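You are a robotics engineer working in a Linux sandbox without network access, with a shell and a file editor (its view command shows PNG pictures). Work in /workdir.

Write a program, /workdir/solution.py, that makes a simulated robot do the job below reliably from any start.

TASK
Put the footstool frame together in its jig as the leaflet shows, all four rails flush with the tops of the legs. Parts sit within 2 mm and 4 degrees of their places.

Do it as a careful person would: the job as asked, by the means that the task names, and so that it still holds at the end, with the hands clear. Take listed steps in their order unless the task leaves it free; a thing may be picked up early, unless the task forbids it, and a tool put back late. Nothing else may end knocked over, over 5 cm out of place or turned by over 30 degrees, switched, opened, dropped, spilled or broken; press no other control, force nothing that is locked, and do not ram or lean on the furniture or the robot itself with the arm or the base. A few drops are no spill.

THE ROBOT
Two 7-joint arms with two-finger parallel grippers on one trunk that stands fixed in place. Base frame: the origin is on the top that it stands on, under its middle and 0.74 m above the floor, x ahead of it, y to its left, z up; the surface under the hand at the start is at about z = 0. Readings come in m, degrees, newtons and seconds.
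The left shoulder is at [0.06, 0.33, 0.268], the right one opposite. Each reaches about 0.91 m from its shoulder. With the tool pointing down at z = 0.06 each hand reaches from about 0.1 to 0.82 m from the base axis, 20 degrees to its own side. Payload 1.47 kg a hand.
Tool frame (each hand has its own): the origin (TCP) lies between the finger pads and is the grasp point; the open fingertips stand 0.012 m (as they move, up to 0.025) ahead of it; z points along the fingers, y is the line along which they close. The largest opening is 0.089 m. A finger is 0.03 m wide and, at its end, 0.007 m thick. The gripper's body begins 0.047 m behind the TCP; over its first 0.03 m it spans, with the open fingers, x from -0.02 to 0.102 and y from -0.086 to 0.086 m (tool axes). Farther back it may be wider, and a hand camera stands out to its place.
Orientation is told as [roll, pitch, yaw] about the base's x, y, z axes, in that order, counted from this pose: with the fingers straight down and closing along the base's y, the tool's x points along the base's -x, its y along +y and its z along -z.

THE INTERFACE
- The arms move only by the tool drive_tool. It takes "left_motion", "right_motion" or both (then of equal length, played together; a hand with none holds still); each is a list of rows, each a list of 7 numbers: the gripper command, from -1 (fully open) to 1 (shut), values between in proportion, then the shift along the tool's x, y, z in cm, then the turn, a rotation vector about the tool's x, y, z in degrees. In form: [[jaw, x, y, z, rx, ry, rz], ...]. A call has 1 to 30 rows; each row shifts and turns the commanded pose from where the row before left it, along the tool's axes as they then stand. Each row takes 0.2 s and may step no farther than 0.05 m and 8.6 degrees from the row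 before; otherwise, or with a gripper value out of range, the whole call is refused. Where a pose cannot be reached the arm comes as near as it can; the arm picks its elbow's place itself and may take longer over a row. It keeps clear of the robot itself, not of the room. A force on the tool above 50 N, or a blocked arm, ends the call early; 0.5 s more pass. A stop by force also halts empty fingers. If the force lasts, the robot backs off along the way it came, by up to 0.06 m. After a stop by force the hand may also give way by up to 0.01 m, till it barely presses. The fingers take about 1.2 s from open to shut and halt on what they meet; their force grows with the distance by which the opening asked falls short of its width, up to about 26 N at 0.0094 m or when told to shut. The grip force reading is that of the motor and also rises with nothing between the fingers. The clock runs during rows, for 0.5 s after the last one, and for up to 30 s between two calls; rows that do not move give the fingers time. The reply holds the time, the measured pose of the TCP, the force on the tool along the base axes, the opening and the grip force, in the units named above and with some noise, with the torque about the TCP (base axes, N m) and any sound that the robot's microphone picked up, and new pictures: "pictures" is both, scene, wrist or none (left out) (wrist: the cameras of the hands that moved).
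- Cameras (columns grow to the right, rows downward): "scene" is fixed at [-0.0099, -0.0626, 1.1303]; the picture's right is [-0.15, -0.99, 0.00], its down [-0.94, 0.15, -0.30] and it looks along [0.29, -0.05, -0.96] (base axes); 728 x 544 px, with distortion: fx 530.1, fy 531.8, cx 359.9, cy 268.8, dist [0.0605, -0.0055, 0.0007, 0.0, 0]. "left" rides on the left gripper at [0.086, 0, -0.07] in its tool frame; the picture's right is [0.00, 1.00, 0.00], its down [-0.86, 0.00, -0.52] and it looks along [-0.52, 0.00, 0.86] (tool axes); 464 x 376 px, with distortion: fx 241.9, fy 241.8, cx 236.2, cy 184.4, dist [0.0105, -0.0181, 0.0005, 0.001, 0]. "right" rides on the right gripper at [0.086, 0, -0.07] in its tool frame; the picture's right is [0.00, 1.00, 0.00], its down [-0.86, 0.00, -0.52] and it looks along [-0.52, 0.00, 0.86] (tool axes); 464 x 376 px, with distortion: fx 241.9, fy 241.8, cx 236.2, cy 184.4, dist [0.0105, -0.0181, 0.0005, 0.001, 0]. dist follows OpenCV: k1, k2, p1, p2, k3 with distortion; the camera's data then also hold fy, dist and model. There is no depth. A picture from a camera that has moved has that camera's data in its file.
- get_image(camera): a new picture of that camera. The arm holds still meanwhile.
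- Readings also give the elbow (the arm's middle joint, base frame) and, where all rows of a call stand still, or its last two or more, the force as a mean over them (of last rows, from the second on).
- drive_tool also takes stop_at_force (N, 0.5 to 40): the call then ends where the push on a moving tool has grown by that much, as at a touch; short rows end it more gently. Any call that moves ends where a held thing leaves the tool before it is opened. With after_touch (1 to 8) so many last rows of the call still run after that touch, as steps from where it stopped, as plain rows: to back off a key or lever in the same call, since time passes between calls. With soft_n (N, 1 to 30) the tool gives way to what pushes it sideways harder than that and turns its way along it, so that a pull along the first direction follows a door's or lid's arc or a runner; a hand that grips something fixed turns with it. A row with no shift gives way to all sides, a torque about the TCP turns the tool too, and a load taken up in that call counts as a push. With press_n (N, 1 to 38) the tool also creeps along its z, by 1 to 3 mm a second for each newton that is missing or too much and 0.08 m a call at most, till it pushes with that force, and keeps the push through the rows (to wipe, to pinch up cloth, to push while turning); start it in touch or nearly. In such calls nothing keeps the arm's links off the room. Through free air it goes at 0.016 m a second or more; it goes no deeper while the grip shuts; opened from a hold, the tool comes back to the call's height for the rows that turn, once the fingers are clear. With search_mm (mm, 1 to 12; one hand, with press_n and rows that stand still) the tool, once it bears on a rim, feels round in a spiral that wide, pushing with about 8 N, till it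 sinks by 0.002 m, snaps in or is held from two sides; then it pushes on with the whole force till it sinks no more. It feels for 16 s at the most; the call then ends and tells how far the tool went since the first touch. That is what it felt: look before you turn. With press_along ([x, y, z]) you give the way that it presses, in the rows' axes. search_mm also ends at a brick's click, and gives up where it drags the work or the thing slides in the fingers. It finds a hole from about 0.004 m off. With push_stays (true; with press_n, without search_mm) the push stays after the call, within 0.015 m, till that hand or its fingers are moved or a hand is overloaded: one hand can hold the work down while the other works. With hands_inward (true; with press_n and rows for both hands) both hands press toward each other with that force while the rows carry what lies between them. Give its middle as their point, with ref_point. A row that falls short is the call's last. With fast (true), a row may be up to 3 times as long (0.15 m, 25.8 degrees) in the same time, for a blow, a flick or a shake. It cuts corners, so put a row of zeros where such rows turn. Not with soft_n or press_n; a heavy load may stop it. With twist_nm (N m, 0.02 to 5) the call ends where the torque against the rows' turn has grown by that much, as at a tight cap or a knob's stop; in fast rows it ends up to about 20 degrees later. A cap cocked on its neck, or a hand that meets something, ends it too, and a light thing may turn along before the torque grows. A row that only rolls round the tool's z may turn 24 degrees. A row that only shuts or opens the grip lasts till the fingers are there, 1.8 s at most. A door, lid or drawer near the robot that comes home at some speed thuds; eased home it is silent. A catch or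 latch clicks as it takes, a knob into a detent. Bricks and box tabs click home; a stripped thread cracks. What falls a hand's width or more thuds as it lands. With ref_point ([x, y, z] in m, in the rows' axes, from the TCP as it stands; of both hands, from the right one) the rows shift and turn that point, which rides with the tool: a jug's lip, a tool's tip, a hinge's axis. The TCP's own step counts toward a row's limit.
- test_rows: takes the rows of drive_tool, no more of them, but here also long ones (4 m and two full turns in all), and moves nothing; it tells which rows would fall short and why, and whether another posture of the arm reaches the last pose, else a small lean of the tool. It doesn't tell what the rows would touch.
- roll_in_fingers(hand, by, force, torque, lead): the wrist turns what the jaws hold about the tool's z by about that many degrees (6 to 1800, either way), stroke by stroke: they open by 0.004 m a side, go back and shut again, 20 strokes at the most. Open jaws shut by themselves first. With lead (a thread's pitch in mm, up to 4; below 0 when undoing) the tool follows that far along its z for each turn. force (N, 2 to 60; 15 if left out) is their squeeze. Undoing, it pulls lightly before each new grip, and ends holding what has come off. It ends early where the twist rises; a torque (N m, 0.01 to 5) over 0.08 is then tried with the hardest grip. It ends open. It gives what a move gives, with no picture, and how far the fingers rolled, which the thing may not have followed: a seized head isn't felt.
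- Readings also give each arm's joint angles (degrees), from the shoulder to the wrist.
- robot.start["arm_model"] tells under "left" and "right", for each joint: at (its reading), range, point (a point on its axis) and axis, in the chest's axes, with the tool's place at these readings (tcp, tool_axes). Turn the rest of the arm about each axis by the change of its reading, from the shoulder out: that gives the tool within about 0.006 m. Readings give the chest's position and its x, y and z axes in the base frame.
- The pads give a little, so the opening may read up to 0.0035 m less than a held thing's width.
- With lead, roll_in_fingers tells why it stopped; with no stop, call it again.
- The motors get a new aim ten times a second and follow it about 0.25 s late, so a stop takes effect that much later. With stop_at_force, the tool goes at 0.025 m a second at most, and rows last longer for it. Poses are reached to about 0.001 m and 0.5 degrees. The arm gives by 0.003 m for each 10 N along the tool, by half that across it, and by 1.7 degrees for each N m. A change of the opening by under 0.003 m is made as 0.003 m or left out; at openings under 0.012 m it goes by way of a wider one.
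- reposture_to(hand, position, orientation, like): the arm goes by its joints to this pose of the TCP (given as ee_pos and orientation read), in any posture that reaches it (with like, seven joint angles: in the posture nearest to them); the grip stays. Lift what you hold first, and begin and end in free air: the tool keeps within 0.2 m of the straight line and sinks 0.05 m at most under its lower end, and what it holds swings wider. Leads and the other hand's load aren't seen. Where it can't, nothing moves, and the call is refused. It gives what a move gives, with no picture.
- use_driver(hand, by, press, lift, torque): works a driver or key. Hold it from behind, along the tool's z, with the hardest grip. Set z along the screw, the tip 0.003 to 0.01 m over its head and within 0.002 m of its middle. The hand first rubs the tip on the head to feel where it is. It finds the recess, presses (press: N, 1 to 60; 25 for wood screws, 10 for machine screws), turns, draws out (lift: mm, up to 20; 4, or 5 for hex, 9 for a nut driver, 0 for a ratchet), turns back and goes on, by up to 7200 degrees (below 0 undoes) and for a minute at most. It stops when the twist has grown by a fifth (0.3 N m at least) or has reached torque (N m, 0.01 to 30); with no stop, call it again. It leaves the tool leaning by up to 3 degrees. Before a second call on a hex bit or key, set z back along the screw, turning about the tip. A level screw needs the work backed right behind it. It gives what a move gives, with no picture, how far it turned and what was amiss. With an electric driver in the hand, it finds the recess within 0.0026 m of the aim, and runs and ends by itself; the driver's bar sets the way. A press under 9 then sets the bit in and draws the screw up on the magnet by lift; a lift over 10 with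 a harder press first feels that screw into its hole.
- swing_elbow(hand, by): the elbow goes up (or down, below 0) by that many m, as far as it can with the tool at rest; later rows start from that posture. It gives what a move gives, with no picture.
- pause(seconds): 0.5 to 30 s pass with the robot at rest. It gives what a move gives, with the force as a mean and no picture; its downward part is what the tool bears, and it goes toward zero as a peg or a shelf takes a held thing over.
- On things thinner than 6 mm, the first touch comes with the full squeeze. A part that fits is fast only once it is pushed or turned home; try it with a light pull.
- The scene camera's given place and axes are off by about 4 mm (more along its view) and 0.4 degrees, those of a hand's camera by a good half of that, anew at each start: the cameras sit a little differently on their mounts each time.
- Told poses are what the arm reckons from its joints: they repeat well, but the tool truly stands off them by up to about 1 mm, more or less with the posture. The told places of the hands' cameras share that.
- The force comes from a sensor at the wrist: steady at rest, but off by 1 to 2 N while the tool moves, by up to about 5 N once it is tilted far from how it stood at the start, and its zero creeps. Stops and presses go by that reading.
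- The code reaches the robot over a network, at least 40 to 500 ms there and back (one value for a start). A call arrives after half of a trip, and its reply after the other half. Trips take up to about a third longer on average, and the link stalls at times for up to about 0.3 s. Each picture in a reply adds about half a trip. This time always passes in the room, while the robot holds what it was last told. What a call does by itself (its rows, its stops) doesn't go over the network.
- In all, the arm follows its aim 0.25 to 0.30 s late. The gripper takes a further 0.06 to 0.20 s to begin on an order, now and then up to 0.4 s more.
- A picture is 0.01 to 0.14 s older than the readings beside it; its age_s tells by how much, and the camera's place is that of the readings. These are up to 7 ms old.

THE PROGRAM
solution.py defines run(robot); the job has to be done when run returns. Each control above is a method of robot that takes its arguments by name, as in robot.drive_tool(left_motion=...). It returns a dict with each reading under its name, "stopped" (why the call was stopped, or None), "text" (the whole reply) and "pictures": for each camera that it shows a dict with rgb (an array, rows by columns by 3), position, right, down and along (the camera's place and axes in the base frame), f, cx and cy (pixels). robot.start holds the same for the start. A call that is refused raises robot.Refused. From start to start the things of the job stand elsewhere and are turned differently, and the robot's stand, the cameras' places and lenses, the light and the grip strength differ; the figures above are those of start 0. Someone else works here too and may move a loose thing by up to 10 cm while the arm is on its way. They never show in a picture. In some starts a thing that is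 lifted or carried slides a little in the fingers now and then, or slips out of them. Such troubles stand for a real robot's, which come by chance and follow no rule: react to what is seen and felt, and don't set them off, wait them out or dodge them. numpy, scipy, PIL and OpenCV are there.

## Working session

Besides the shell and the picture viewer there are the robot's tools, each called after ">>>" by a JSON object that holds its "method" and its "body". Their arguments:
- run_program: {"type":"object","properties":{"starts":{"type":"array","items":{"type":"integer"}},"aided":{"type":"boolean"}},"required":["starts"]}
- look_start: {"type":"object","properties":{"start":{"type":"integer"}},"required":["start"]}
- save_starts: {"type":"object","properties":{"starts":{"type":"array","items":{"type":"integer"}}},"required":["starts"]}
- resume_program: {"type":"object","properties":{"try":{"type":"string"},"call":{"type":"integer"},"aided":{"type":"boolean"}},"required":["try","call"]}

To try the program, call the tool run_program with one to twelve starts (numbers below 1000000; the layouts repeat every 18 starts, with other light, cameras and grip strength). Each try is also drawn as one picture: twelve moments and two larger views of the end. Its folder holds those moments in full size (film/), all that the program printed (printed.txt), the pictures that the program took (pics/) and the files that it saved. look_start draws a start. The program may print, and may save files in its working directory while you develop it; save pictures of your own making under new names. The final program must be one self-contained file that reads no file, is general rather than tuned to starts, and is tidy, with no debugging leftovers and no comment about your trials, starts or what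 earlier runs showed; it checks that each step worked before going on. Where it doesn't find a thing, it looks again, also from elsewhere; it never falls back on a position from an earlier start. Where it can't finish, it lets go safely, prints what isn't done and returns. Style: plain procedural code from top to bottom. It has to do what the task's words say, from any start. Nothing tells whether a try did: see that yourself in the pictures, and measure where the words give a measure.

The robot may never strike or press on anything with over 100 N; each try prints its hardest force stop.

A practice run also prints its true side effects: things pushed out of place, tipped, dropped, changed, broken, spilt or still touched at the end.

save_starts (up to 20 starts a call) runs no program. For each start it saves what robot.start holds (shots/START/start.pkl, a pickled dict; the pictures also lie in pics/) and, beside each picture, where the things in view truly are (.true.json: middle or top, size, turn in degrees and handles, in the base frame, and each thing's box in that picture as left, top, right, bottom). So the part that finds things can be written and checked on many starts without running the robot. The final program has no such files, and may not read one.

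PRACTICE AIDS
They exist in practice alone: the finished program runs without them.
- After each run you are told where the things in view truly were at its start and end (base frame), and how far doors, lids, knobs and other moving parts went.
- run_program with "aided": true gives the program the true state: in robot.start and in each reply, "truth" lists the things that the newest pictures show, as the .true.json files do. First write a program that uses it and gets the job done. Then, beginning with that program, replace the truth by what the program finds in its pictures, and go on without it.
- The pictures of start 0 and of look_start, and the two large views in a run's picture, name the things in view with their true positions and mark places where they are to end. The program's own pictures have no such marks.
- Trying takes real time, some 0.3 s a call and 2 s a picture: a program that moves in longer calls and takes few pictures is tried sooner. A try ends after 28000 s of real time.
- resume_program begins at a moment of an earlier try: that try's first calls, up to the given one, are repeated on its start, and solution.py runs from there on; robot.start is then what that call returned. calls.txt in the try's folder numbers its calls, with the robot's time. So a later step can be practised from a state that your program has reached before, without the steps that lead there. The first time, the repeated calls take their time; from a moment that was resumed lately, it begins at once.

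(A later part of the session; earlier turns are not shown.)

```bash
cd /workdir; cat src/3_vision.py
```

```text
# ---------------------------------------------------------------- pictures

MOUNT = shift(0.086, 0, -0.07) @ turn(Z, 90) @ turn(X, -31.14)
SHADE_AND_HUES = np.float32([[1 / 3, 1 / 3, 1 / 3], [2, -2, 0], [0, 1.3, -1.3]]).T


def make_view(job, hand, picture, opening):
    """A hand camera's picture with its pose and the pixels that the hand itself leaves free."""
    told = shift(*picture["position"])
    told[:3, :3] = Rotation.from_matrix(np.transpose([picture[key] for key in ("right", "down", "along")])).as_matrix()
    rgb = cv2.GaussianBlur(picture["rgb"].astype(np.float32), (0, 0), 0.6)
    tones = np.log(rgb + 10) @ SHADE_AND_HUES
    tones[..., 1:] = cv2.GaussianBlur(tones[..., 1:], (0, 0), 0.8)
    view = {"hand": hand, "lens": picture, "tool": told @ inv(MOUNT), "camera": told @ job["camera_error"][hand],
            "rgb": rgb, "tones": tones, "fingers": finger_boxes(opening), "free": np.zeros(rgb.shape[:2], np.uint8)}
    view["free"][4:-16, 4:-4] = 1
    for bounds in view["fingers"]:
        corners = project(view, moved(view["tool"], skin(bounds[None], 0.01) * [1.1, 1, 1.05]))
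        cv2.fillConvexPoly(view["free"], cv2.convexHull(corners.clip(-2000, 2000).astype(np.int32)), 0)
    field = edge_field(tones) * view["free"]
    view["edges"] = cv2.GaussianBlur(np.float32(np.dstack([field.real, field.imag])), (0, 0), 1.0)
    return view


def project(view, points):
    local = moved(inv(view["camera"]), points)
    depth = np.maximum(local[..., 2], 1e-3)
    x, y, lens = local[..., 0] / depth, local[..., 1] / depth, view["lens"]
    k1, k2, p1, p2 = lens["dist"][:4]
    square = np.minimum(x * x + y * y, 3)
    gain = 1 + k1 * square + k2 * square ** 2 + 2 * np.clip(p1 * y + p2 * x, -0.01, 0.01)
    return np.stack([lens["f"] * (x * gain + p2 * square) + lens["cx"],
                     lens["fy"] * (y * gain + p1 * square) + lens["cy"]], -1)


def sample(image, pixels, mode=cv2.INTER_LINEAR):
    return cv2.remap(image, pixels.clip(-9, 9999).astype(np.float32), None, mode)


def as_complex(vectors):
    return vectors[..., 0] + 1j * vectors[..., 1]


def edge_field(tones):
    """For each pixel the edge's normal as a squared complex number, about 1 long where the edge is clear."""
    gx, gy = (cv2.Sobel(tones, cv2.CV_32F, dx, 1 - dx, scale=1 / 8) for dx in (1, 0))
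    energy = (gx * gx + gy * gy).sum(2)
    return ((gx + 1j * gy) ** 2).sum(2) / (0.5 * energy + cv2.GaussianBlur(energy, (0, 0), 2) + 0.025 ** 2)


# ---------------------------------------------------------------- fitting edges

def in_sight(view, kind, pose):
    pixels = project(view, moved(pose, SHAPES[kind]["points"][::7]))
    return ((pixels > 0) & (pixels < view["free"].shape[::-1])).all(1).any()


def hidden(points, eye, pose, boxes, margin):
    """Which points a body hides from the eye."""
    local = moved(inv(pose), points)[:, None]
    rays = moved(inv(pose), eye[None]) - local + 1e-12
    a, b = (boxes[:, 0] - margin - local) / rays, (boxes[:, 1] + margin - local) / rays
    enter, leave = np.minimum(a, b).max(2), np.maximum(a, b).min(2)
    return ((enter < leave) & (leave > 0) & (enter < 1)).any(1)


def visible_edges(view, kind, pose, others):
    """Index, pixel and pixel step along the edge of each edge point in sight."""
    shape, eye = SHAPES[kind], view["camera"][:3, 3]
    points = moved(pose, shape["points"])
    pixels = project(view, points)
    index = np.nonzero(((pixels > 5) & (pixels < np.subtract(view["free"].shape[::-1], (6, 18)))).all(1))[0]
    bodies = [(pose, shape["boxes"], -5e-5), (view["tool"], view["fingers"], 0.0003)]
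    for body in bodies + [(at, SHAPES[other]["boxes"], 0.002) for other, at in others]:
        index = index[~hidden(points[index], eye, *body)]
    steps = project(view, points[index] + 0.005 * shape["tangents"][index] @ pose[:3, :3].T) - pixels[index]
    return index, as_complex(pixels[index]), as_complex(steps)


def clear_edges(view, kind, pose, others):
    """The edge points in sight that have no other edge close beside them, with their normals in the picture."""
    index, pixels, steps = visible_edges(view, kind, pose, others)
    along = steps / (np.abs(steps) + 1e-9)
    offsets = (pixels[None] - pixels[:, None]) / along[:, None]
    edge = SHAPES[kind]["edge"][index]
    crowded = ((np.abs(offsets.imag) < 2.2) & (np.abs(offsets.real) < 0.7 * np.abs(steps))
               & (np.abs((along[None] / along[:, None]).real) > 0.85) & (edge[None] != edge[:, None]))
    keep = ~crowded.any(1) & (np.abs(steps) > 0.7)
    if kind == "jig":
        keep &= SHAPES[kind]["points"][index, 2] > JIG_TOP - 1e-4
    return index[keep], pixels[keep], 1j * along[keep]


def find_edges(view, pixels, normals, reach):
    """Along each normal, the offset of the best edge nearby, its contrast, and which side is the brighter."""
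    offsets = np.arange(-reach - 1.5, reach + 1.6, 0.5)
    profile = 0
    for aside in (-0.8, 0, 0.8):
        spots = pixels[:, None] + normals[:, None] * (offsets + 1j * aside)
        profile = profile + sample(view["rgb"], np.dstack([spots.real, spots.imag]), cv2.INTER_CUBIC) / 3
    slope = profile[:, 2:] - profile[:, :-2]
    contrast = np.linalg.norm(slope @ (SHADE_AND_HUES * [1.7, 1.3, 1.3]), axis=2) / (profile.mean((1, 2))[:, None] + 25)
    before, here, after = contrast[:, :-2], contrast[:, 1:-1], contrast[:, 2:]
    peaks = np.where((here >= before) & (here > after), here, 0)
    best = np.arange(len(pixels)), (np.sqrt(peaks) * np.exp(-0.7 * (offsets[2:-2] / reach) ** 2)).argmax(1)
    fine = 0.25 * (before - after)[best] / np.minimum((before - 2 * here + after)[best], -1e-9)
    return offsets[2:-2][best[1]] + fine.clip(-0.5, 0.5), peaks[best], np.sign(slope[:, 1:-1].sum(2)[best])


def agreement(view, points, tangents):
    """How well the picture's edges run along the tangents at the points, from -1 to 1."""
    pixels = project(view, points)
    along = as_complex(project(view, points + 0.002 * tangents) - pixels) + 1e-9
    return -(as_complex(sample(view["edges"], pixels)) * (np.abs(along) / along) ** 2).real


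def match_scores(views, kind, poses, stride=2):
    """For each of a stack of poses near one another, how well the edges that face the cameras match the pictures."""
    points, tangents, outwards, edges = (SHAPES[kind][key][::stride] for key in ("points", "tangents", "outwards", "edge"))
    weights, scores = np.bincount(edges)[edges] ** -0.4, np.zeros(len(poses))
    for view in views:
        if in_sight(view, kind, poses[0]):
            facing = (outwards * (moved(inv(poses), view["camera"][None, :3, 3]) - points)).max(2) > 0
            scores += (facing * agreement(view, moved(poses, points), tangents @ np.swapaxes(poses[:, :3, :3], 1, 2))) @ weights
    return scores


def best_match(views, kind, poses):
    return poses[match_scores(views, kind, poses).argmax()]


def fit_edges(views, bodies, move, spreads, others=(), reaches=(3, 2, 1.5)):
    """Fit values, expected within their spreads of zero, so that the bodies, moved by move(view, values), lie on
    the pictures' edges. Returns the values, the share of edge points that found an edge, and how many are in sight.
    One more value, fitted along, is how far blur pushes every edge toward its brighter side."""
    spreads = np.append(spreads, 0.2)
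    scaled, share, count = np.zeros(len(spreads)), 0.0, 0
    nudges = np.vstack([np.zeros(len(spreads)), 1e-3 * np.eye(len(spreads))[:-1]])
    for reach in reaches:
        slopes, gaps, trusts, edges = [], [], [], []
        for view in views:
            if not any(in_sight(view, *body) for body in bodies):
                continue
            moves = np.array([move(view, values[:-1]) for values in (scaled + nudges) * spreads])
            for number, (kind, pose) in enumerate(bodies):
                rest = [(other, moves[0] @ at) for other, at in bodies if at is not pose]
                index, pixels, normals = clear_edges(view, kind, moves[0] @ pose, rest + list(others))
                if len(index) < 8:
                    continue
                offsets, contrast, brighter = find_edges(view, pixels, normals, reach)
                across = (as_complex(project(view, moved(moves @ pose, SHAPES[kind]["points"][index]))) / normals).real
                slopes.append(np.column_stack([(across[1:] - across[0]).T / 1e-3, brighter * spreads[-1]]))
                gaps.append(offsets - brighter * spreads[-1] * scaled[-1])
                trusts.append(np.clip(contrast / 0.04 - 0.7, 0, 1))
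                edges.append(SHAPES[kind]["edge"][index] + 100 * number)
        if not slopes:
            return np.zeros(len(spreads) - 1), 0.0, 0
        slopes, gaps, trusts, edges = map(np.concatenate, (slopes, gaps, trusts, edges))
        step = np.zeros(len(spreads))
        for width in reach * np.array([1, 0.7, 0.5, 0.35, 0.3, 0.3]):
            weights = trusts / (1 + ((gaps - slopes @ step) / width) ** 2) ** 2
            step = np.linalg.solve(slopes.T @ (slopes * weights[:, None]) + np.eye(len(step)),
                                   slopes.T @ (weights * gaps) - scaled)
        scaled += step
        share = np.average(trusts * (np.abs(gaps - slopes @ step) < 0.8), weights=np.bincount(edges)[edges] ** -0.4)
        count = len(gaps)
    return (scaled * spreads)[:-1], share, count


def evidence(view, kind, pose):
    """How much the edges in sight speak for a pose, a short edge counting nearly as much as a long one."""
    index = visible_edges(view, kind, pose, [])[0]
    if len(index) == 0:
        return 0.0
    points, tangents, edges = (SHAPES[kind][key][index] for key in ("points", "tangents", "edge"))
    return (agreement(view, moved(pose, points[None]), tangents @ pose[:3, :3].T)[0] - 0.2) @ np.bincount(edges)[edges] ** -0.6


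def about(frame, values):
    """A small move, told in a frame, as it acts in the base frame."""
    return frame @ twist(values) @ inv(frame)


def refine(views, kind, pose, spreads, others=(), reaches=(3, 2, 1.5), frame=None):
    """A pose fitted to the pictures, with its share and count of edge points. The spreads hold in the frame given,
    or else along the base's axes at the pose."""
    frame = shift(*pose[:3, 3]) if frame is None else frame
    values, share, count = fit_edges(views, [(kind, pose)], lambda _, change: about(frame, change), spreads, others, reaches)
    return about(frame, values) @ pose, share, count


ON_TABLE = (0.005, 0.005, 0.0005, 0.05, 0.05, 4)


def best_shift(views, bodies, others, shifts):
    """The shift that best puts the bodies' edges in sight on those of the pictures; near edges count most."""
    scores = np.zeros(len(shifts))
    for view, (kind, pose) in itertools.product(views, bodies):
        index = clear_edges(view, kind, pose, [body for body in bodies if body[1] is not pose] + others)[0]
        if len(index):
            points, tangents, edges = (SHAPES[kind][key][index] for key in ("points", "tangents", "edge"))
            points = moved(pose, points)
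            weights = np.bincount(edges)[edges] ** -0.4 / np.linalg.norm(points - view["camera"][:3, 3], axis=1)
            scores += agreement(view, points + shifts[:, None], tangents @ pose[:3, :3].T) @ weights
    return shift(*shifts[scores.argmax()])


def locate(job, view, but):
    """Correct a view's pose so that the jig and what sits in it, but for one part, appear where they are known to be."""
    fixed = [("jig", job["jig"])] + [(part["kind"], part["pose"]) for part in parts_in(job, "seated") if part is not but]
    others = [(part["kind"], part["pose"]) for part in parts_in(job, "loose") + [but]]
    shifts = np.array(list(itertools.product(steps(0.003, 0.0005), steps(0.003, 0.0005), steps(0.001, 0.001))))
    rough = best_shift([view], fixed, others, shifts)
    values, share, count = fit_edges([view], fixed, lambda _, change: inv(about(view["tool"], change)) @ rough,
                                     (0.001, 0.001, 0.001, 0.15, 0.15, 0.15), others)
    note('locate', show(inv(view["tool"]) @ inv(rough) @ view["tool"] @ twist(values)), round(share, 2), count)  # dev
    if share > 0.45 and count > 40:
        correction = inv(rough) @ about(view["tool"], values)
        view["tool"], view["camera"] = correction @ view["tool"], correction @ view["camera"]
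    return share > 0.45 and count > 40


def bodies_of(job, but):
    """Kind and pose of all known things that may hide the given one."""
    bodies = [(kind, job[kind]) for kind in ("jig", "leaflet") if job[kind] is not None and kind != but]
    return bodies + [(part["kind"], part["pose"]) for part in job["parts"] if part is not but and part["state"] != "lost"]


# ---------------------------------------------------------------- finding things on the table

CELL = 0.003


def level_map(views, height, area, channels=slice(3)):
    """The edges of all views drawn onto a level plane, where only those at that height agree."""
    xs, ys = (np.arange(low, high, CELL) for low, high in area.T)
    grid = np.dstack(np.broadcast_arrays(xs[None], ys[:, None], height))
    total, weight = 0, 0.5
    for view in views:
        pixels = project(view, grid)
        free = cv2.erode(sample(view["free"], pixels, cv2.INTER_NEAREST), np.ones((3, 3)))
        trust = free * np.minimum(1, 0.5 / np.linalg.norm(grid - view["camera"][:3, 3], axis=2)) ** 3
        total = total + edge_field(sample(view["tones"], pixels)[..., channels]) * trust
        weight = weight + trust
    return (total / weight).astype(np.complex64)


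def guesses(field, area, kind, rest, yaws, count, side=1):
    """The poses at which the outline of a shape's top (side 1) or bottom (side -1) best matches a level map."""
    shape = SHAPES[kind]
    points, tangents = moved(rest, shape["points"]), shape["tangents"] @ rest[:3, :3].T
    top = side * points[:, 2] > (side * points[:, 2]).max() - 1e-4
    weights = np.bincount(shape["edge"][top])[shape["edge"][top]] ** -0.4
    size = [fft.next_fast_len(length + 75) for length in field.shape]
    spectrum = fft.fft2(field, size)
    best, best_yaw = np.zeros(field.shape, np.float32), np.zeros(field.shape)
    for yaw in yaws:
        spin = np.exp(1j * np.radians(yaw))
        cells = np.round(as_complex(points[top]) * spin / CELL)
        pattern = np.zeros(size, np.complex64)
        np.add.at(pattern, (cells.imag.astype(int), cells.real.astype(int)),
                  (1j * as_complex(tangents[top]) * spin) ** 2 * weights / weights.sum())
        score = fft.ifft2(spectrum * fft.fft2(pattern).conj()).real[:len(field), :field.shape[1]]
        best_yaw[score > best] = yaw
        best = np.maximum(best, score)
    rows, columns = np.nonzero((best == cv2.dilate(best, np.ones((7, 7)))) & (best > 0.1))
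    order = np.argsort(-best[rows, columns])[:count]
    return [shift(*(area[0] + CELL * np.array([column, row]))) @ turn(Z, best_yaw[row, column]) @ rest
            for row, column in zip(rows[order], columns[order])]


def find_jig(job, views):
    """Find the jig, and with it how each camera sits on its mount."""
    def move(view, values):
        error = values[6:12] if view["hand"] == "left" else values[12:]
        return inv(about(view["camera"], error)) @ about(guess, values)

    spreads = ON_TABLE + (0.002, 0.002, 0.003, 0.2, 0.2, 0.25) * 2
    for guess in guesses(level_map(views, JIG_TOP, TABLE), TABLE, "jig", np.eye(4), np.arange(-90, 90, 2.5), 3):
        values, share, count = fit_edges(views, [("jig", guess)], move, spreads, reaches=(4, 3, 2, 1.5))
        if share > 0.6 and count > 500:
            job["jig"] = guess @ twist(values)
            job["camera_error"] = {"left": twist(values[6:12]), "right": twist(values[12:])}
            for view in views:
                view["camera"] = view["camera"] @ job["camera_error"][view["hand"]]
            note('jig', show(job["jig"]), round(share, 2), *map(show, job["camera_error"].values()))  # dev
            return


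def find_leaflet(views):
    """The leaflet's board, from its lower edge and then its two sloping sides."""
    field, rest = level_map(views, 0.005, TABLE, slice(1, 3)), shift(z=0.005) @ turn(Y, LEAFLET_LEAN)
    slides = np.array([shift(x, y) @ turn(Z, yaw) @ rest for y in steps(0.09, 0.004)
                       for x in steps(0.003, 0.003) for yaw in steps(0.7, 0.7)])
    fits = [refine(views, "leaflet", best_match(views, "leaflet", guess @ slides), ON_TABLE)
            for guess in guesses(field, TABLE, "leaflet", np.eye(4), np.arange(-40, 41, 1.5), 5, side=-1)]
    pose, share, count = max(fits, key=lambda fit: fit[1] ** 2 * fit[2], default=(None, 0, 0))
    note('leaflet', show(pose), round(share, 2), count)  # dev
    return pose if share > 0.6 and count > 150 else None


BEHIND_LEAFLET = box((0, 0.2), (-0.2, 0.2), (-0.1, 0.3))[None]


def steps(limit, step):
    """Values from -limit to limit, the smallest first."""
    return sorted(np.arange(-round(limit / step), round(limit / step) + 1) * step, key=abs)


def unexplained(view, bodies):
    """The view without the edges of the known things."""
    known = np.zeros_like(view["free"])
    for kind, pose in bodies:
        if kind == "leaflet":
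            corners = project(view, moved(pose, SHAPES[kind]["points"]))
            cv2.fillConvexPoly(known, cv2.convexHull(corners.clip(-2000, 2000).astype(np.int32)), 1)
        _, pixels, along = visible_edges(view, kind, pose, [body for body in bodies if body[1] is not pose])
        ends = np.stack([pixels - 0.6 * along, pixels + 0.6 * along], 1)
        cv2.polylines(known, np.dstack([ends.real, ends.imag]).round().astype(np.int32), False, 1)
    free = view["free"] * (1 - cv2.dilate(known, np.ones((5, 5))))
    return dict(view, free=free, edges=view["edges"] * free[..., None])


def straight_edges(view):
    """The straight edges of a picture, each as the rays from the camera through its two ends."""
    found, lens = [np.array([[[0, 0], [99, 0]]], np.float32)], view["lens"]
    for tones, gain in zip(np.moveaxis(view["tones"], 2, 0), (90, 250, 250)):
        lines = cv2.createLineSegmentDetector().detect(np.uint8(np.clip(128 + gain * (tones - np.median(tones)), 0, 255)))[0]
        found += [] if lines is None else [lines.reshape(-1, 2, 2)]
    ends = np.concatenate(found)
    free = sample(view["free"], np.linspace(ends[:, 0], ends[:, 1], 9), cv2.INTER_NEAREST).mean(0)
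    matrix = np.array([[lens["f"], 0, lens["cx"]], [0, lens["fy"], lens["cy"]], [0, 0, 1]])
    flat = cv2.undistortPoints(ends.reshape(-1, 1, 2), matrix, np.array(lens["dist"])).reshape(-1, 2, 2)
    rays = np.dstack([flat, np.ones((len(flat), 2))]) @ view["camera"][:3, :3].T
    return rays[(free > 0.5) & (np.linalg.norm(ends[:, 1] - ends[:, 0], axis=1) > 16)]


def crossed_edges(eyes, rays):
    """Ends of the lines over the table that a straight edge of one picture and one of another may both show."""
    planes = [np.cross(ends[:, 0], ends[:, 1]) for ends in rays]
    planes = [normals / np.linalg.norm(normals, axis=1, keepdims=True) for normals in planes]
    hits = [eyes[a] + rays[a][:, None] * ((planes[b] @ (eyes[b] - eyes[a]))[:, None]
                                          / (np.einsum("iek,jk->ije", rays[a], planes[b]) + 1e-12))[..., None]
            for a, b in ((0, 1), (1, 0))]
    ends = np.concatenate([hits[0], np.swapaxes(hits[1], 0, 1)], 2)
    over_table = ((ends > [*TABLE[0], -0.005]) & (ends < [*TABLE[1], 0.26])).all((2, 3)) & (ends[..., 2].max(2) > 0.006)
    ends = ends[over_table & (np.abs(planes[0] @ planes[1].T) < 0.97)]
    order = np.einsum("nek,nk->ne", ends, ends[:, 1] - ends[:, 0]).argsort(1)
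    ends = np.take_along_axis(ends, order[..., None], 1)[order[:, 0] // 2 != order[:, 1] // 2]
    shared, whole = (np.linalg.norm(ends[:, a] - ends[:, b], axis=1) for a, b in ((1, 2), (0, 3)))
    return ends[(shared > 0.03) & (shared > 0.4 * whole) & (whole > 0.06) & (whole < 0.3)][:, [0, 3]]


def lines_in_space(job, views, count):
    """Frames with x along the straight edges over the table on which the views agree best."""
    edges = [(view["camera"][:3, 3], straight_edges(view)) for view in views]
    ends = np.concatenate([crossed_edges(*zip(a, b)) for a, b in itertools.combinations(edges, 2)])
    ends = ends[np.abs(ends[..., 1] - job["jig"][1, 3] + 0.08).max(1) < 0.69]
    for arm in job["arms"].values():
        ends = ends[np.linalg.norm(ends.mean(1)[:, :2] - arm["points"][0, :2], axis=1) > 0.08][:32000]
    if len(ends) == 0:
        return
    points, lengths = np.linspace(ends[:, 0], ends[:, 1], 10, axis=1), np.linalg.norm(ends[:, 1] - ends[:, 0], axis=1)
    along = (ends[:, 1] - ends[:, 0]) / lengths[:, None]
    seen = sum(agreement(view, points, along[:, None]).mean(1) for view in views)
    shown = sum(sample(view["free"], project(view, points), cv2.INTER_NEAREST).mean(1) for view in views)
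    scores = seen / (shown + 3) * lengths ** 0.25
    for _ in range(count):
        best = scores.argmax()
        frame = shift(*ends[best].mean(0))
        frame[:3, :3] = Rotation.align_vectors(along[[best]], X[None])[0].as_matrix()
        local = moved(inv(frame), ends)
        scores[(np.linalg.norm(local[..., 1:], axis=2).max(1) < 0.009) & (np.abs(local[..., 0].mean(1)) < 0.1)] = -1
        yield frame


LENGTHWISE = {"leg": (turn(Y, 90), turn(Y, -90)), "long": (np.eye(4), turn(X, 180)), "short": (np.eye(4), turn(X, 180))}


def fits_in(kind, poses, bodies):
    """Which poses keep a part over the table and out of the known things."""
    cloud = moved(poses, skin(SHAPES[kind]["bounds"][None] + [[0.004], [-0.004]], 0.02))
    free = cloud[..., 2].min(-1) > -0.001
    for other, at in bodies:
        boxes = BEHIND_LEAFLET if other == "leaflet" else SHAPES[other]["boxes"]
        free &= inside(boxes, moved(inv(at), cloud)).mean(-1) < 0.04
    return free


def parts_on_line(views, kinds, line, bodies):
    """The likely kinds and poses of a part that has one of its long edges on a line."""
    found = []
    for kind in kinds:
        lying = LENGTHWISE[kind]
        _, wide, high = size_along(kind, lying[0][:3, :3].T) / 2
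        rolls = np.array([line @ turn(X, roll) @ shift(0, side * wide, high) for roll in range(0, 360, 10)
                          for side in ((1,) if kind == "leg" else (1, -1))])
        scores = np.max([match_scores(views, kind, rolls @ way, 5) for way in lying], axis=0)
        scores[moved(rolls @ lying[0], SHAPES[kind]["points"][::5])[..., 2].min(1) < -0.02] = -1
        poses = np.array([roll @ shift(slide) @ way for roll in rolls[np.argsort(-scores)[:2]] for way in lying
                          for slide in steps(0.075, 0.003)])
        scores = match_scores(views, kind, poses, 3) * fits_in(kind, poses, bodies)
        found.append((scores.max(), kind, poses[scores.argmax()]))
    return [(kind, pose) for score, kind, pose in found if score > 0.55 * max(1, *(rival[0] for rival in found))]


def best_slide(views, kind, pose):
    """The pose slid along the part, and perhaps turned over, to where it matches best."""
    lying = LENGTHWISE[kind]
    return best_match(views, kind, np.array([pose @ inv(lying[0]) @ shift(slide) @ way
                                             for way in lying for slide in steps(0.021, 0.0015)]))


def settled(views, kind, pose, bodies):
    """A guess at a part's pose fitted to the views, and how well it then shows. If it shows about as well resting
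    on the table, it is taken to do so."""
    pose, share, count = refine(views, kind, pose, (0.004, 0.004, 0.004, 4, 4, 4), bodies, (4, 3, 2))
    if share < 0.3:
        return 0.0, kind, pose
    pose, share, count = refine(views, kind, best_slide(views, kind, pose), (0.002, 0.002, 0.002, 2, 2, 2), bodies)
    level = squared(pose)
    level[2, 3] = size_along(kind, level[2, :3]) / 2
    if np.linalg.norm(moved(level - pose, SHAPES[kind]["points"]), axis=1).max() < 0.015:
        level = refine(views, kind, level, ON_TABLE, bodies, (5, 3, 2))[0]
        level, level_share, _ = refine(views, kind, level if kind == "leg" else best_slide(views, kind, level), ON_TABLE, bodies)
        if level_share > share - 0.04:
            pose, share = level, level_share
    return share * count / (count + 40), kind, pose


def wood_of(views, pose):
    """Which rail's wood shows along a rail at this pose: against the table, oak is yellow and walnut red."""
    hues = []
    for view in views:
        pixels = project(view, moved(pose, np.linspace(-0.09 * X, 0.09 * X, 30)))[None]
        tones = sample(view["tones"], pixels)[sample(view["free"], pixels, cv2.INTER_NEAREST) > 0]
        hues += list((tones - np.median(view["tones"][::4, ::4][view["free"][::4, ::4] > 0], axis=0)) @ [0, -1, 1])
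    return "long" if hues and np.median(hues) > -0.11 else "short"


def missing_kinds(job):
    return [kind for kind in COUNT if sum(part["kind"] == kind for part in job["parts"]) < COUNT[kind]]


def find_parts(job, views):
    """Add the missing parts to the job's, however they stand, lie or lean, the plainest first."""
    known = None
    while missing_kinds(job) and known != len(job["parts"]):
        known, bodies = len(job["parts"]), bodies_of(job, None)
        rest = [unexplained(view, bodies) for view in views]
        tries = [guess for line in lines_in_space(job, rest, 24) for guess in parts_on_line(rest, missing_kinds(job), line, bodies)]
        if "leg" in missing_kinds(job):
            tops = level_map(rest, LEG_HEIGHT, TABLE)
            tries += [("leg", pose) for pose in guesses(tops, TABLE, "leg", shift(z=LEG_HEIGHT / 2), range(0, 90, 6), 8)]
        fits = [settled(views, kind, pose, bodies) for k, (kind, pose) in enumerate(tries)
                if not any(other == kind and close(at, pose, 0.004, 8) for other, at in tries[:k])]
        fits = sorted((fit for fit in fits if fit[1] in ("leg", wood_of(views, fit[2]))), key=lambda fit: -fit[0])
        for share, kind, pose in fits:
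            if share > max(0.48, fits[0][0] - 0.15) and kind in missing_kinds(job) and fits_in(kind, pose, bodies_of(job, None)):
                job["parts"].append({"kind": kind, "pose": pose, "state": "loose"})
                note('found', kind, show(pose), round(share, 2))  # dev
```

```bash
cd /workdir; cat src/4_plan.py
```

```text
# ---------------------------------------------------------------- choosing moves

PARK = (-30, 0.27, 0.42)
SYMMETRY = {"leg": (0, 90, 180, 270), "long": (0, 180), "short": (0, 180)}
BACK_OFF = 0.075


def parts_in(job, state, kind=None):
    return [part for part in job["parts"] if part["state"] == state and kind in (None, part["kind"])]


def kinds_before(kind):
    return list(COUNT)[:list(COUNT).index(kind)]


def seats(job, kind):
    """Where the parts of a kind belong."""
    across, along, level = NOTCH_AT["short"], NOTCH_AT["long"], FRAME_TOP - RAIL_HEIGHT / 2
    places = {"leg": [shift(x, y, FRAME_TOP - LEG_HEIGHT / 2) for x in (across, -across) for y in (-along, along)],
              "long": [shift(x, 0, level) @ turn(Z, 90) for x in (across, -across)],
              "short": [shift(0, y, level) for y in (-along, along)]}
    return [job["jig"] @ place for place in places[kind]]


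def open_seats(job, kind):
    return [seat for seat in seats(job, kind)
            if all(apart(seat, part["pose"])[0] > 0.03 for part in parts_in(job, "seated", kind))]


def size_along(kind, directions):
    return np.diff(SHAPES[kind]["bounds"], axis=0)[0] @ np.abs(directions).round()


def outline(part):
    return moved(part["pose"], skin(SHAPES[part["kind"]]["boxes"], 0.006))


def on_jig(job, part):
    return (np.abs(moved(inv(job["jig"]), outline(part))[:, :2]) < SHAPES["jig"]["bounds"][1, :2] - 0.002).all(1).any()


def free_above(part, others):
    """Whether a part can rise from its pose, or come down to it, without meeting the other parts."""
    cloud = outline(part)[None] + np.arange(0.004, 0.2, 0.007)[:, None, None] * Z
    return not any(inside(SHAPES[other["kind"]]["boxes"] + [[0.002], [-0.002]], moved(inv(other["pose"]), cloud)).any()
                   for other in others if other is not part and apart(other["pose"], part["pose"])[0] < 0.35)


def grasps(kind, pose, seating):
    """Ways to take a part from above: the tool's pose on it, and a cost. Those for seating are deep, nearly along
    the part's upright axis, and keep a rail's nearer end in the camera's sight."""
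    found = []
    for (top, side), sign in itertools.product(itertools.permutations(range(3), 2), (1, -1)):
        up, closing, frame = sign * np.eye(3)[top], np.eye(3)[side], np.eye(4)
        frame[:3, :3] = np.column_stack([np.cross(closing, up), closing, up])
        length, width, tall = size_along(kind, frame[:3, :3])
        if width > 0.06 or pose[2, :3] @ up < 0.5 or seating and up[2] < 1:
            continue
        if tall > 0.1:
            offsets, depths = [0], [0.049]
        elif seating:
            offsets, depths = [0.04, 0.055] if kind == "long" else [0.028], [0.03]
        else:
            offsets, depths = np.linspace(-1, 1, 7) * (length / 2 - 0.02), [0.03, 0.0085][:1 + (tall > 0.02)]
        fingers = finger_boxes(width)
        tips, body = skin(fingers[:1], 1), skin(np.vstack([PALM, fingers[[3, 7]]]), 0.01)
        for yaw, offset, depth, pitch in itertools.product((0, 180), offsets, depths, steps(15 if seating else 45, 15)):
            tool = frame @ turn(Z, yaw) @ shift(-offset, 0, tall / 2) @ turn(Y, pitch) @ DOWN
            reach = tall / 2 - (moved(inv(frame) @ tool, tips)[:, 2]).min()
            tool = shift(*up * (reach - min(depth, tall - 0.003))) @ tool
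            if (pose @ tool)[2, 2] < -0.4 and distance_to_box(moved(tool, body), SHAPES[kind]["bounds"]).min() > 0.004:
                found.append((tool, abs(pitch) / 15 + 20 * abs(offset) + 3 * (depth < 0.01)))
    return found


def gripped_width(kind, grasp):
    return size_along(kind, grasp[:3, 1])


def effort(job, hand, tools, opening, skip=(), lift=0.15):
    """For each tool pose, how hard it is to come in, work there and lift away; infinite where it can't be done."""
    tools, points = np.array(tools).reshape(-1, 4, 4), hand_points(opening)
    cost, backed = np.zeros(len(tools)), tools @ shift(z=-BACK_OFF)
    for poses in (tools, tools @ shift(z=-0.03), backed, raised(tools, lift / 3), raised(tools, lift), raised(backed, lift / 2)):
        left = np.nonzero(np.isfinite(cost))[0]
        if len(left):
            joints, reached = postures(job["arms"][hand], poses[left])
            room = room_for_points(job, hand, poses[left], points, skip)
            arm_room = room_for_arm(job, hand, joints, points)
            spare = np.degrees(np.abs(joints[..., None] - job["arms"][hand]["limits"]).min(2))
            spare = np.minimum(spare[:, :6].min(1), 170 - np.degrees(np.abs(joints[:, 6])))
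            here = (0.012 / np.maximum(room, 1e-4) + 0.01 / np.maximum(arm_room, 1e-4) + 20 / (np.abs(spare) + 3)
                    + np.degrees(np.abs(joints[:, 6])) / 200 + np.linalg.norm(poses[left, :3, 3] - job["arms"][hand]["points"][0], axis=1) * 3)
            cost[left] = np.maximum(cost[left], np.where(reached & (room > 0.002) & (arm_room > 0.004) & (spare > 0.5), here, np.inf))
    return cost


def with_hands_parked(job):
    return dict(job, reading={**job["reading"], **job["parked"]})


def ways_to_take(job, part, seating):
    """The ways in which either hand can take a part, each with the opening to come down with, the easiest first.
    A way that has failed counts as harder, and is given up the second time."""
    found, ways = {}, grasps(part["kind"], part["pose"], seating)
    widths = np.array([gripped_width(part["kind"], grasp) for grasp, _ in ways])
    for hand, width, (spare, extra) in itertools.product(HANDS, set(widths), ((0.02, 0.0), (0.011, 0.5), (0.006, 1.5))):
        index = np.nonzero(widths == width)[0]
        tools = [part["pose"] @ ways[k][0] for k in index]
        for k, tool, cost in zip(index, tools, effort(job, hand, tools, width + spare, [part])):
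            failures = sum(close(tool, other, 0.008, 6) for other in job["failed"][hand])
            cost += extra + ways[k][1] + 4 * failures
            if failures < 2 and cost < found.get((hand, k), {"cost": np.inf})["cost"]:
                found[hand, k] = {"cost": cost, "hand": hand, "part": part, "grasp": ways[k][0], "opening": width + spare}
    return sorted(found.values(), key=lambda move: move["cost"])


def in_the_way(job, part):
    """Whether a part lies on the jig, or so near it that the frame would hem it in."""
    gap = distance_to_box(moved(inv(job["jig"]), outline(part) * [1, 1, 0]), SHAPES["jig"]["bounds"]).min()
    frame = [{"kind": kind, "pose": seat, "state": "seated"} for kind in COUNT for seat in seats(job, kind)]
    return on_jig(job, part) or gap < 0.08 and not ways_to_take(dict(job, parts=frame), part, part["pose"][2, 2] > 0.99)


def best_seat(job, hand, part, grasp):
    """The open seat, turned as suits the hand best with this grasp, and its cost. Far seats are filled first."""
    kind, others = part["kind"], [other for other in parts_in(job, "loose") if other is not part]
    places = [seat @ turn(Z, yaw) for seat in open_seats(job, kind) for yaw in SYMMETRY[kind]]
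    costs = effort(job, hand, [place @ grasp for place in places], gripped_width(kind, grasp) + 0.015, [part], lift=0.08)
    for k, place in enumerate(places):
        costs[k] -= 6 * min((apart(place, other["pose"])[0] for other in others if other["kind"] == kind), default=0)
        if not free_above({"kind": kind, "pose": place}, [other for other in others if on_jig(job, other)]):
            costs[k] = np.inf
    return places[costs.argmin()], costs.min()


def seating_moves(job, part):
    """Ways to take a loose part and seat it directly."""
    moves = []
    for move in ways_to_take(job, part, seating=True):
        if sum(other["hand"] == move["hand"] for other in moves) < 2:
            move["cost"] += best_seat(job, move["hand"], part, move["grasp"])[1] + 6 * apart(part["pose"], job["jig"])[0]
            moves += [move] if np.isfinite(move["cost"]) else []
    return moves


def spots_for(job, hand, part, grasp, rest):
    """Free spots of the table on which a hand can put a part down, turned as told, with this grasp; the easiest first."""
    kind = part["kind"]
    if (rest @ grasp)[2, 2] > -0.3:
        return
    spots = np.array([shift(x, job["jig"][1, 3] + y, size_along(kind, rest[2, :3]) / 2) @ turn(Z, yaw) @ rest
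                      for yaw in range(0, 360, 45) for x in np.arange(0.13, 0.54, 0.05) for y in steps(0.55, 0.05)])
    cloud = moved(spots, skin(SHAPES[kind]["bounds"][None], 0.03))
    room = np.min([distance_to_box(moved(inv(pose), cloud), bounds).min(1) for pose, bounds in obstacles(job, [part])], axis=0)
    on_table = (np.abs(cloud[..., :2] - [0.335, job["jig"][1, 3]]) < [0.285, 0.57]).all((1, 2))
    costs = np.where((room > 0.035) & on_table, 0.1 / np.maximum(room, 0.01) + 4 * np.linalg.norm(spots[:, :2, 3] - part["pose"][:2, 3], axis=1), np.inf)
    best = np.argsort(costs)[:min(250, np.isfinite(costs).sum())]
    costs = costs[best] + effort(job, hand, spots[best] @ grasp, gripped_width(kind, grasp) + 0.02, [part])
    for spot in spots[best][np.argsort(costs)[:min(25, np.isfinite(costs).sum())]]:
        if not in_the_way(job, dict(part, pose=spot)):
            yield spot


def standing_moves(job, part):
    """Ways to take a loose part by any grasp and stand it where it can be taken for seating."""
    for move in [move for move in ways_to_take(job, part, seating=False) if move["grasp"][2, 2] < -0.3][:10]:
        for spot in itertools.islice(spots_for(job, move["hand"], part, move["grasp"], np.eye(4)), 10):
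            there = dict(part, pose=spot, state="loose")
            if ways_to_take(dict(job, parts=[there if one is part else one for one in job["parts"]]), there, seating=True):
                yield dict(move, spot=spot)
                break


def any_spots(job, hand, part, grasp):
    """Free spots for a part: upright if the grasp allows, else on a side."""
    sides = [turn(X, 90), turn(X, -90)] + ([turn(Y, 90), turn(Y, -90)] if part["kind"] == "leg" else [turn(X, 180)])
    for rest in [np.eye(4)] + sorted(sides, key=lambda side: (side @ grasp)[2, 2]):
        yield from itertools.islice(spots_for(job, hand, part, grasp, rest), 4)


def clearing_moves(job, part):
    """Ways to move a part to a free spot."""
    for move in ways_to_take(job, part, seating=False)[:6]:
        for spot in itertools.islice(any_spots(job, move["hand"], part, move["grasp"]), 1):
            yield dict(move, spot=spot)


def with_hand_at(job, hand, joints, opening):
    return dict(job, reading={**job["reading"], hand + "_joint angles": np.degrees(joints), hand + "_gripper_width": opening})


def best_meeting(job, giver, part, grasp):
    """A pose in the air, low over free table if may be, at which the other hand can take a part over with a grasp
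    for seating, and that grasp."""
    taker, kind, width = other_hand(giver), part["kind"], gripped_width(part["kind"], grasp)
    seconds = [second for second, _ in grasps(kind, np.eye(4), seating=True) if abs(second[2, 2]) > 0.99
               and np.linalg.norm((second - grasp)[:3, 3]) > 0.06 and best_seat(job, taker, part, second)[1] < np.inf]
    turns = [turn(Z, yaw) @ turn(Y, tilt) @ turn(X, roll) @ turn(Y, 90 * (kind == "leg")) for yaw in range(0, 360, 30)
             for tilt in ((-45, -90) if kind == "leg" else (0,)) for roll in range(0, 360, 90 if kind == "leg" else 15)]
    leans = np.array([max((pose @ grasp)[2, 2], -pose[2, 2]) for pose in turns])
    poses = np.array([shift(x, y, z) @ pose for pose, lean in zip(turns, leans) if lean < leans.min() + 0.15
                      for x in (0.28, 0.4) for y in steps(0.42, 0.07) for z in (0.09, 0.15, 0.24, 0.34)])
    room = room_for_points(job, giver, poses, skin(SHAPES[kind]["bounds"][None], 0.03), [part])
    over_jig = distance_to_box(moved(inv(job["jig"]), poses[:, :3, 3] * [1, 1, 0]), SHAPES["jig"]["bounds"]) < 0.1
    way = np.linalg.norm(poses[:, :2, 3] - part["pose"][:2, 3], axis=1)
    costs = np.where(room > 0.03, 15 * poses[:, 2, 3] + 5 * over_jig + 12 * way, np.inf)
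    costs[room > 0.03] += effort(job, giver, poses[room > 0.03] @ grasp, width + 0.03, [part], lift=0.0)
    best = np.argsort(costs)[:min(500, np.isfinite(costs).sum())]
    options = [(cost, pose, second) for second in seconds for pose, cost in zip(
        poses[best], costs[best] + effort(job, taker, poses[best] @ second, gripped_width(kind, second) + 0.03, [part], lift=0.0))]
    for cost, pose, second in sorted(options, key=lambda option: option[0])[:30]:
        there = with_hand_at(job, giver, postures(job["arms"][giver], [pose @ grasp])[0][0], width + 0.02)
        if np.isfinite(cost + effort(there, taker, [pose @ second], gripped_width(kind, second) + 0.025, [part], lift=0.0)[0]):
            return pose, second
    return None


def passing_moves(job, part):
    """Ways to take a loose part and turn it upright by passing it to the other hand."""
    moves = [move for move in ways_to_take(job, part, seating=False) if np.linalg.norm(move["grasp"][:3, 3]) > 0.04]
    for move in moves[:8]:
        meeting = best_meeting(job, move["hand"], part, move["grasp"])
        if meeting is not None:
            yield dict(move, meeting=meeting)


def room_making_moves(job, parts):
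    """Ways to take away a neighbour of these parts, loose ones and the nearest first."""
    gaps = [(min(distance_to_box(moved(inv(other["pose"]), outline(part)), SHAPES[other["kind"]]["bounds"]).min()
                 for part in parts) + 0.03 * (other["state"] == "seated"), other)
            for other in job["parts"] if parts and not any(other is part for part in parts)]
    for gap, other in sorted(gaps, key=lambda entry: entry[0]):
        if gap < 0.09 and free_above(other, job["parts"]):
            yield from clearing_moves(job, other)


def possible_moves(job, kind):
    """Moves toward seating one more part of a kind, parts that lie in the frame's way going first: directly, else by
    way of a better place or grasp, else by first taking away a neighbour."""
    job = with_hands_parked(job)
    strays = [part for part in parts_in(job, "loose") if in_the_way(job, part)]
    for wanted in (strays, parts_in(job, "loose", kind)):
        free = [part for part in wanted if free_above(part, job["parts"])]
        due = [part for part in free if part["kind"] == kind]
        yield from sorted((move for part in due for move in seating_moves(job, part)), key=lambda move: move["cost"])
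        for moves, parts in ((standing_moves, free), (passing_moves, due), (clearing_moves, free)):
            for part in parts:
                yield from moves(job, part)
        yield from room_making_moves(job, [part for part in wanted if wanted is not strays or not ways_to_take(job, part, False)])
```

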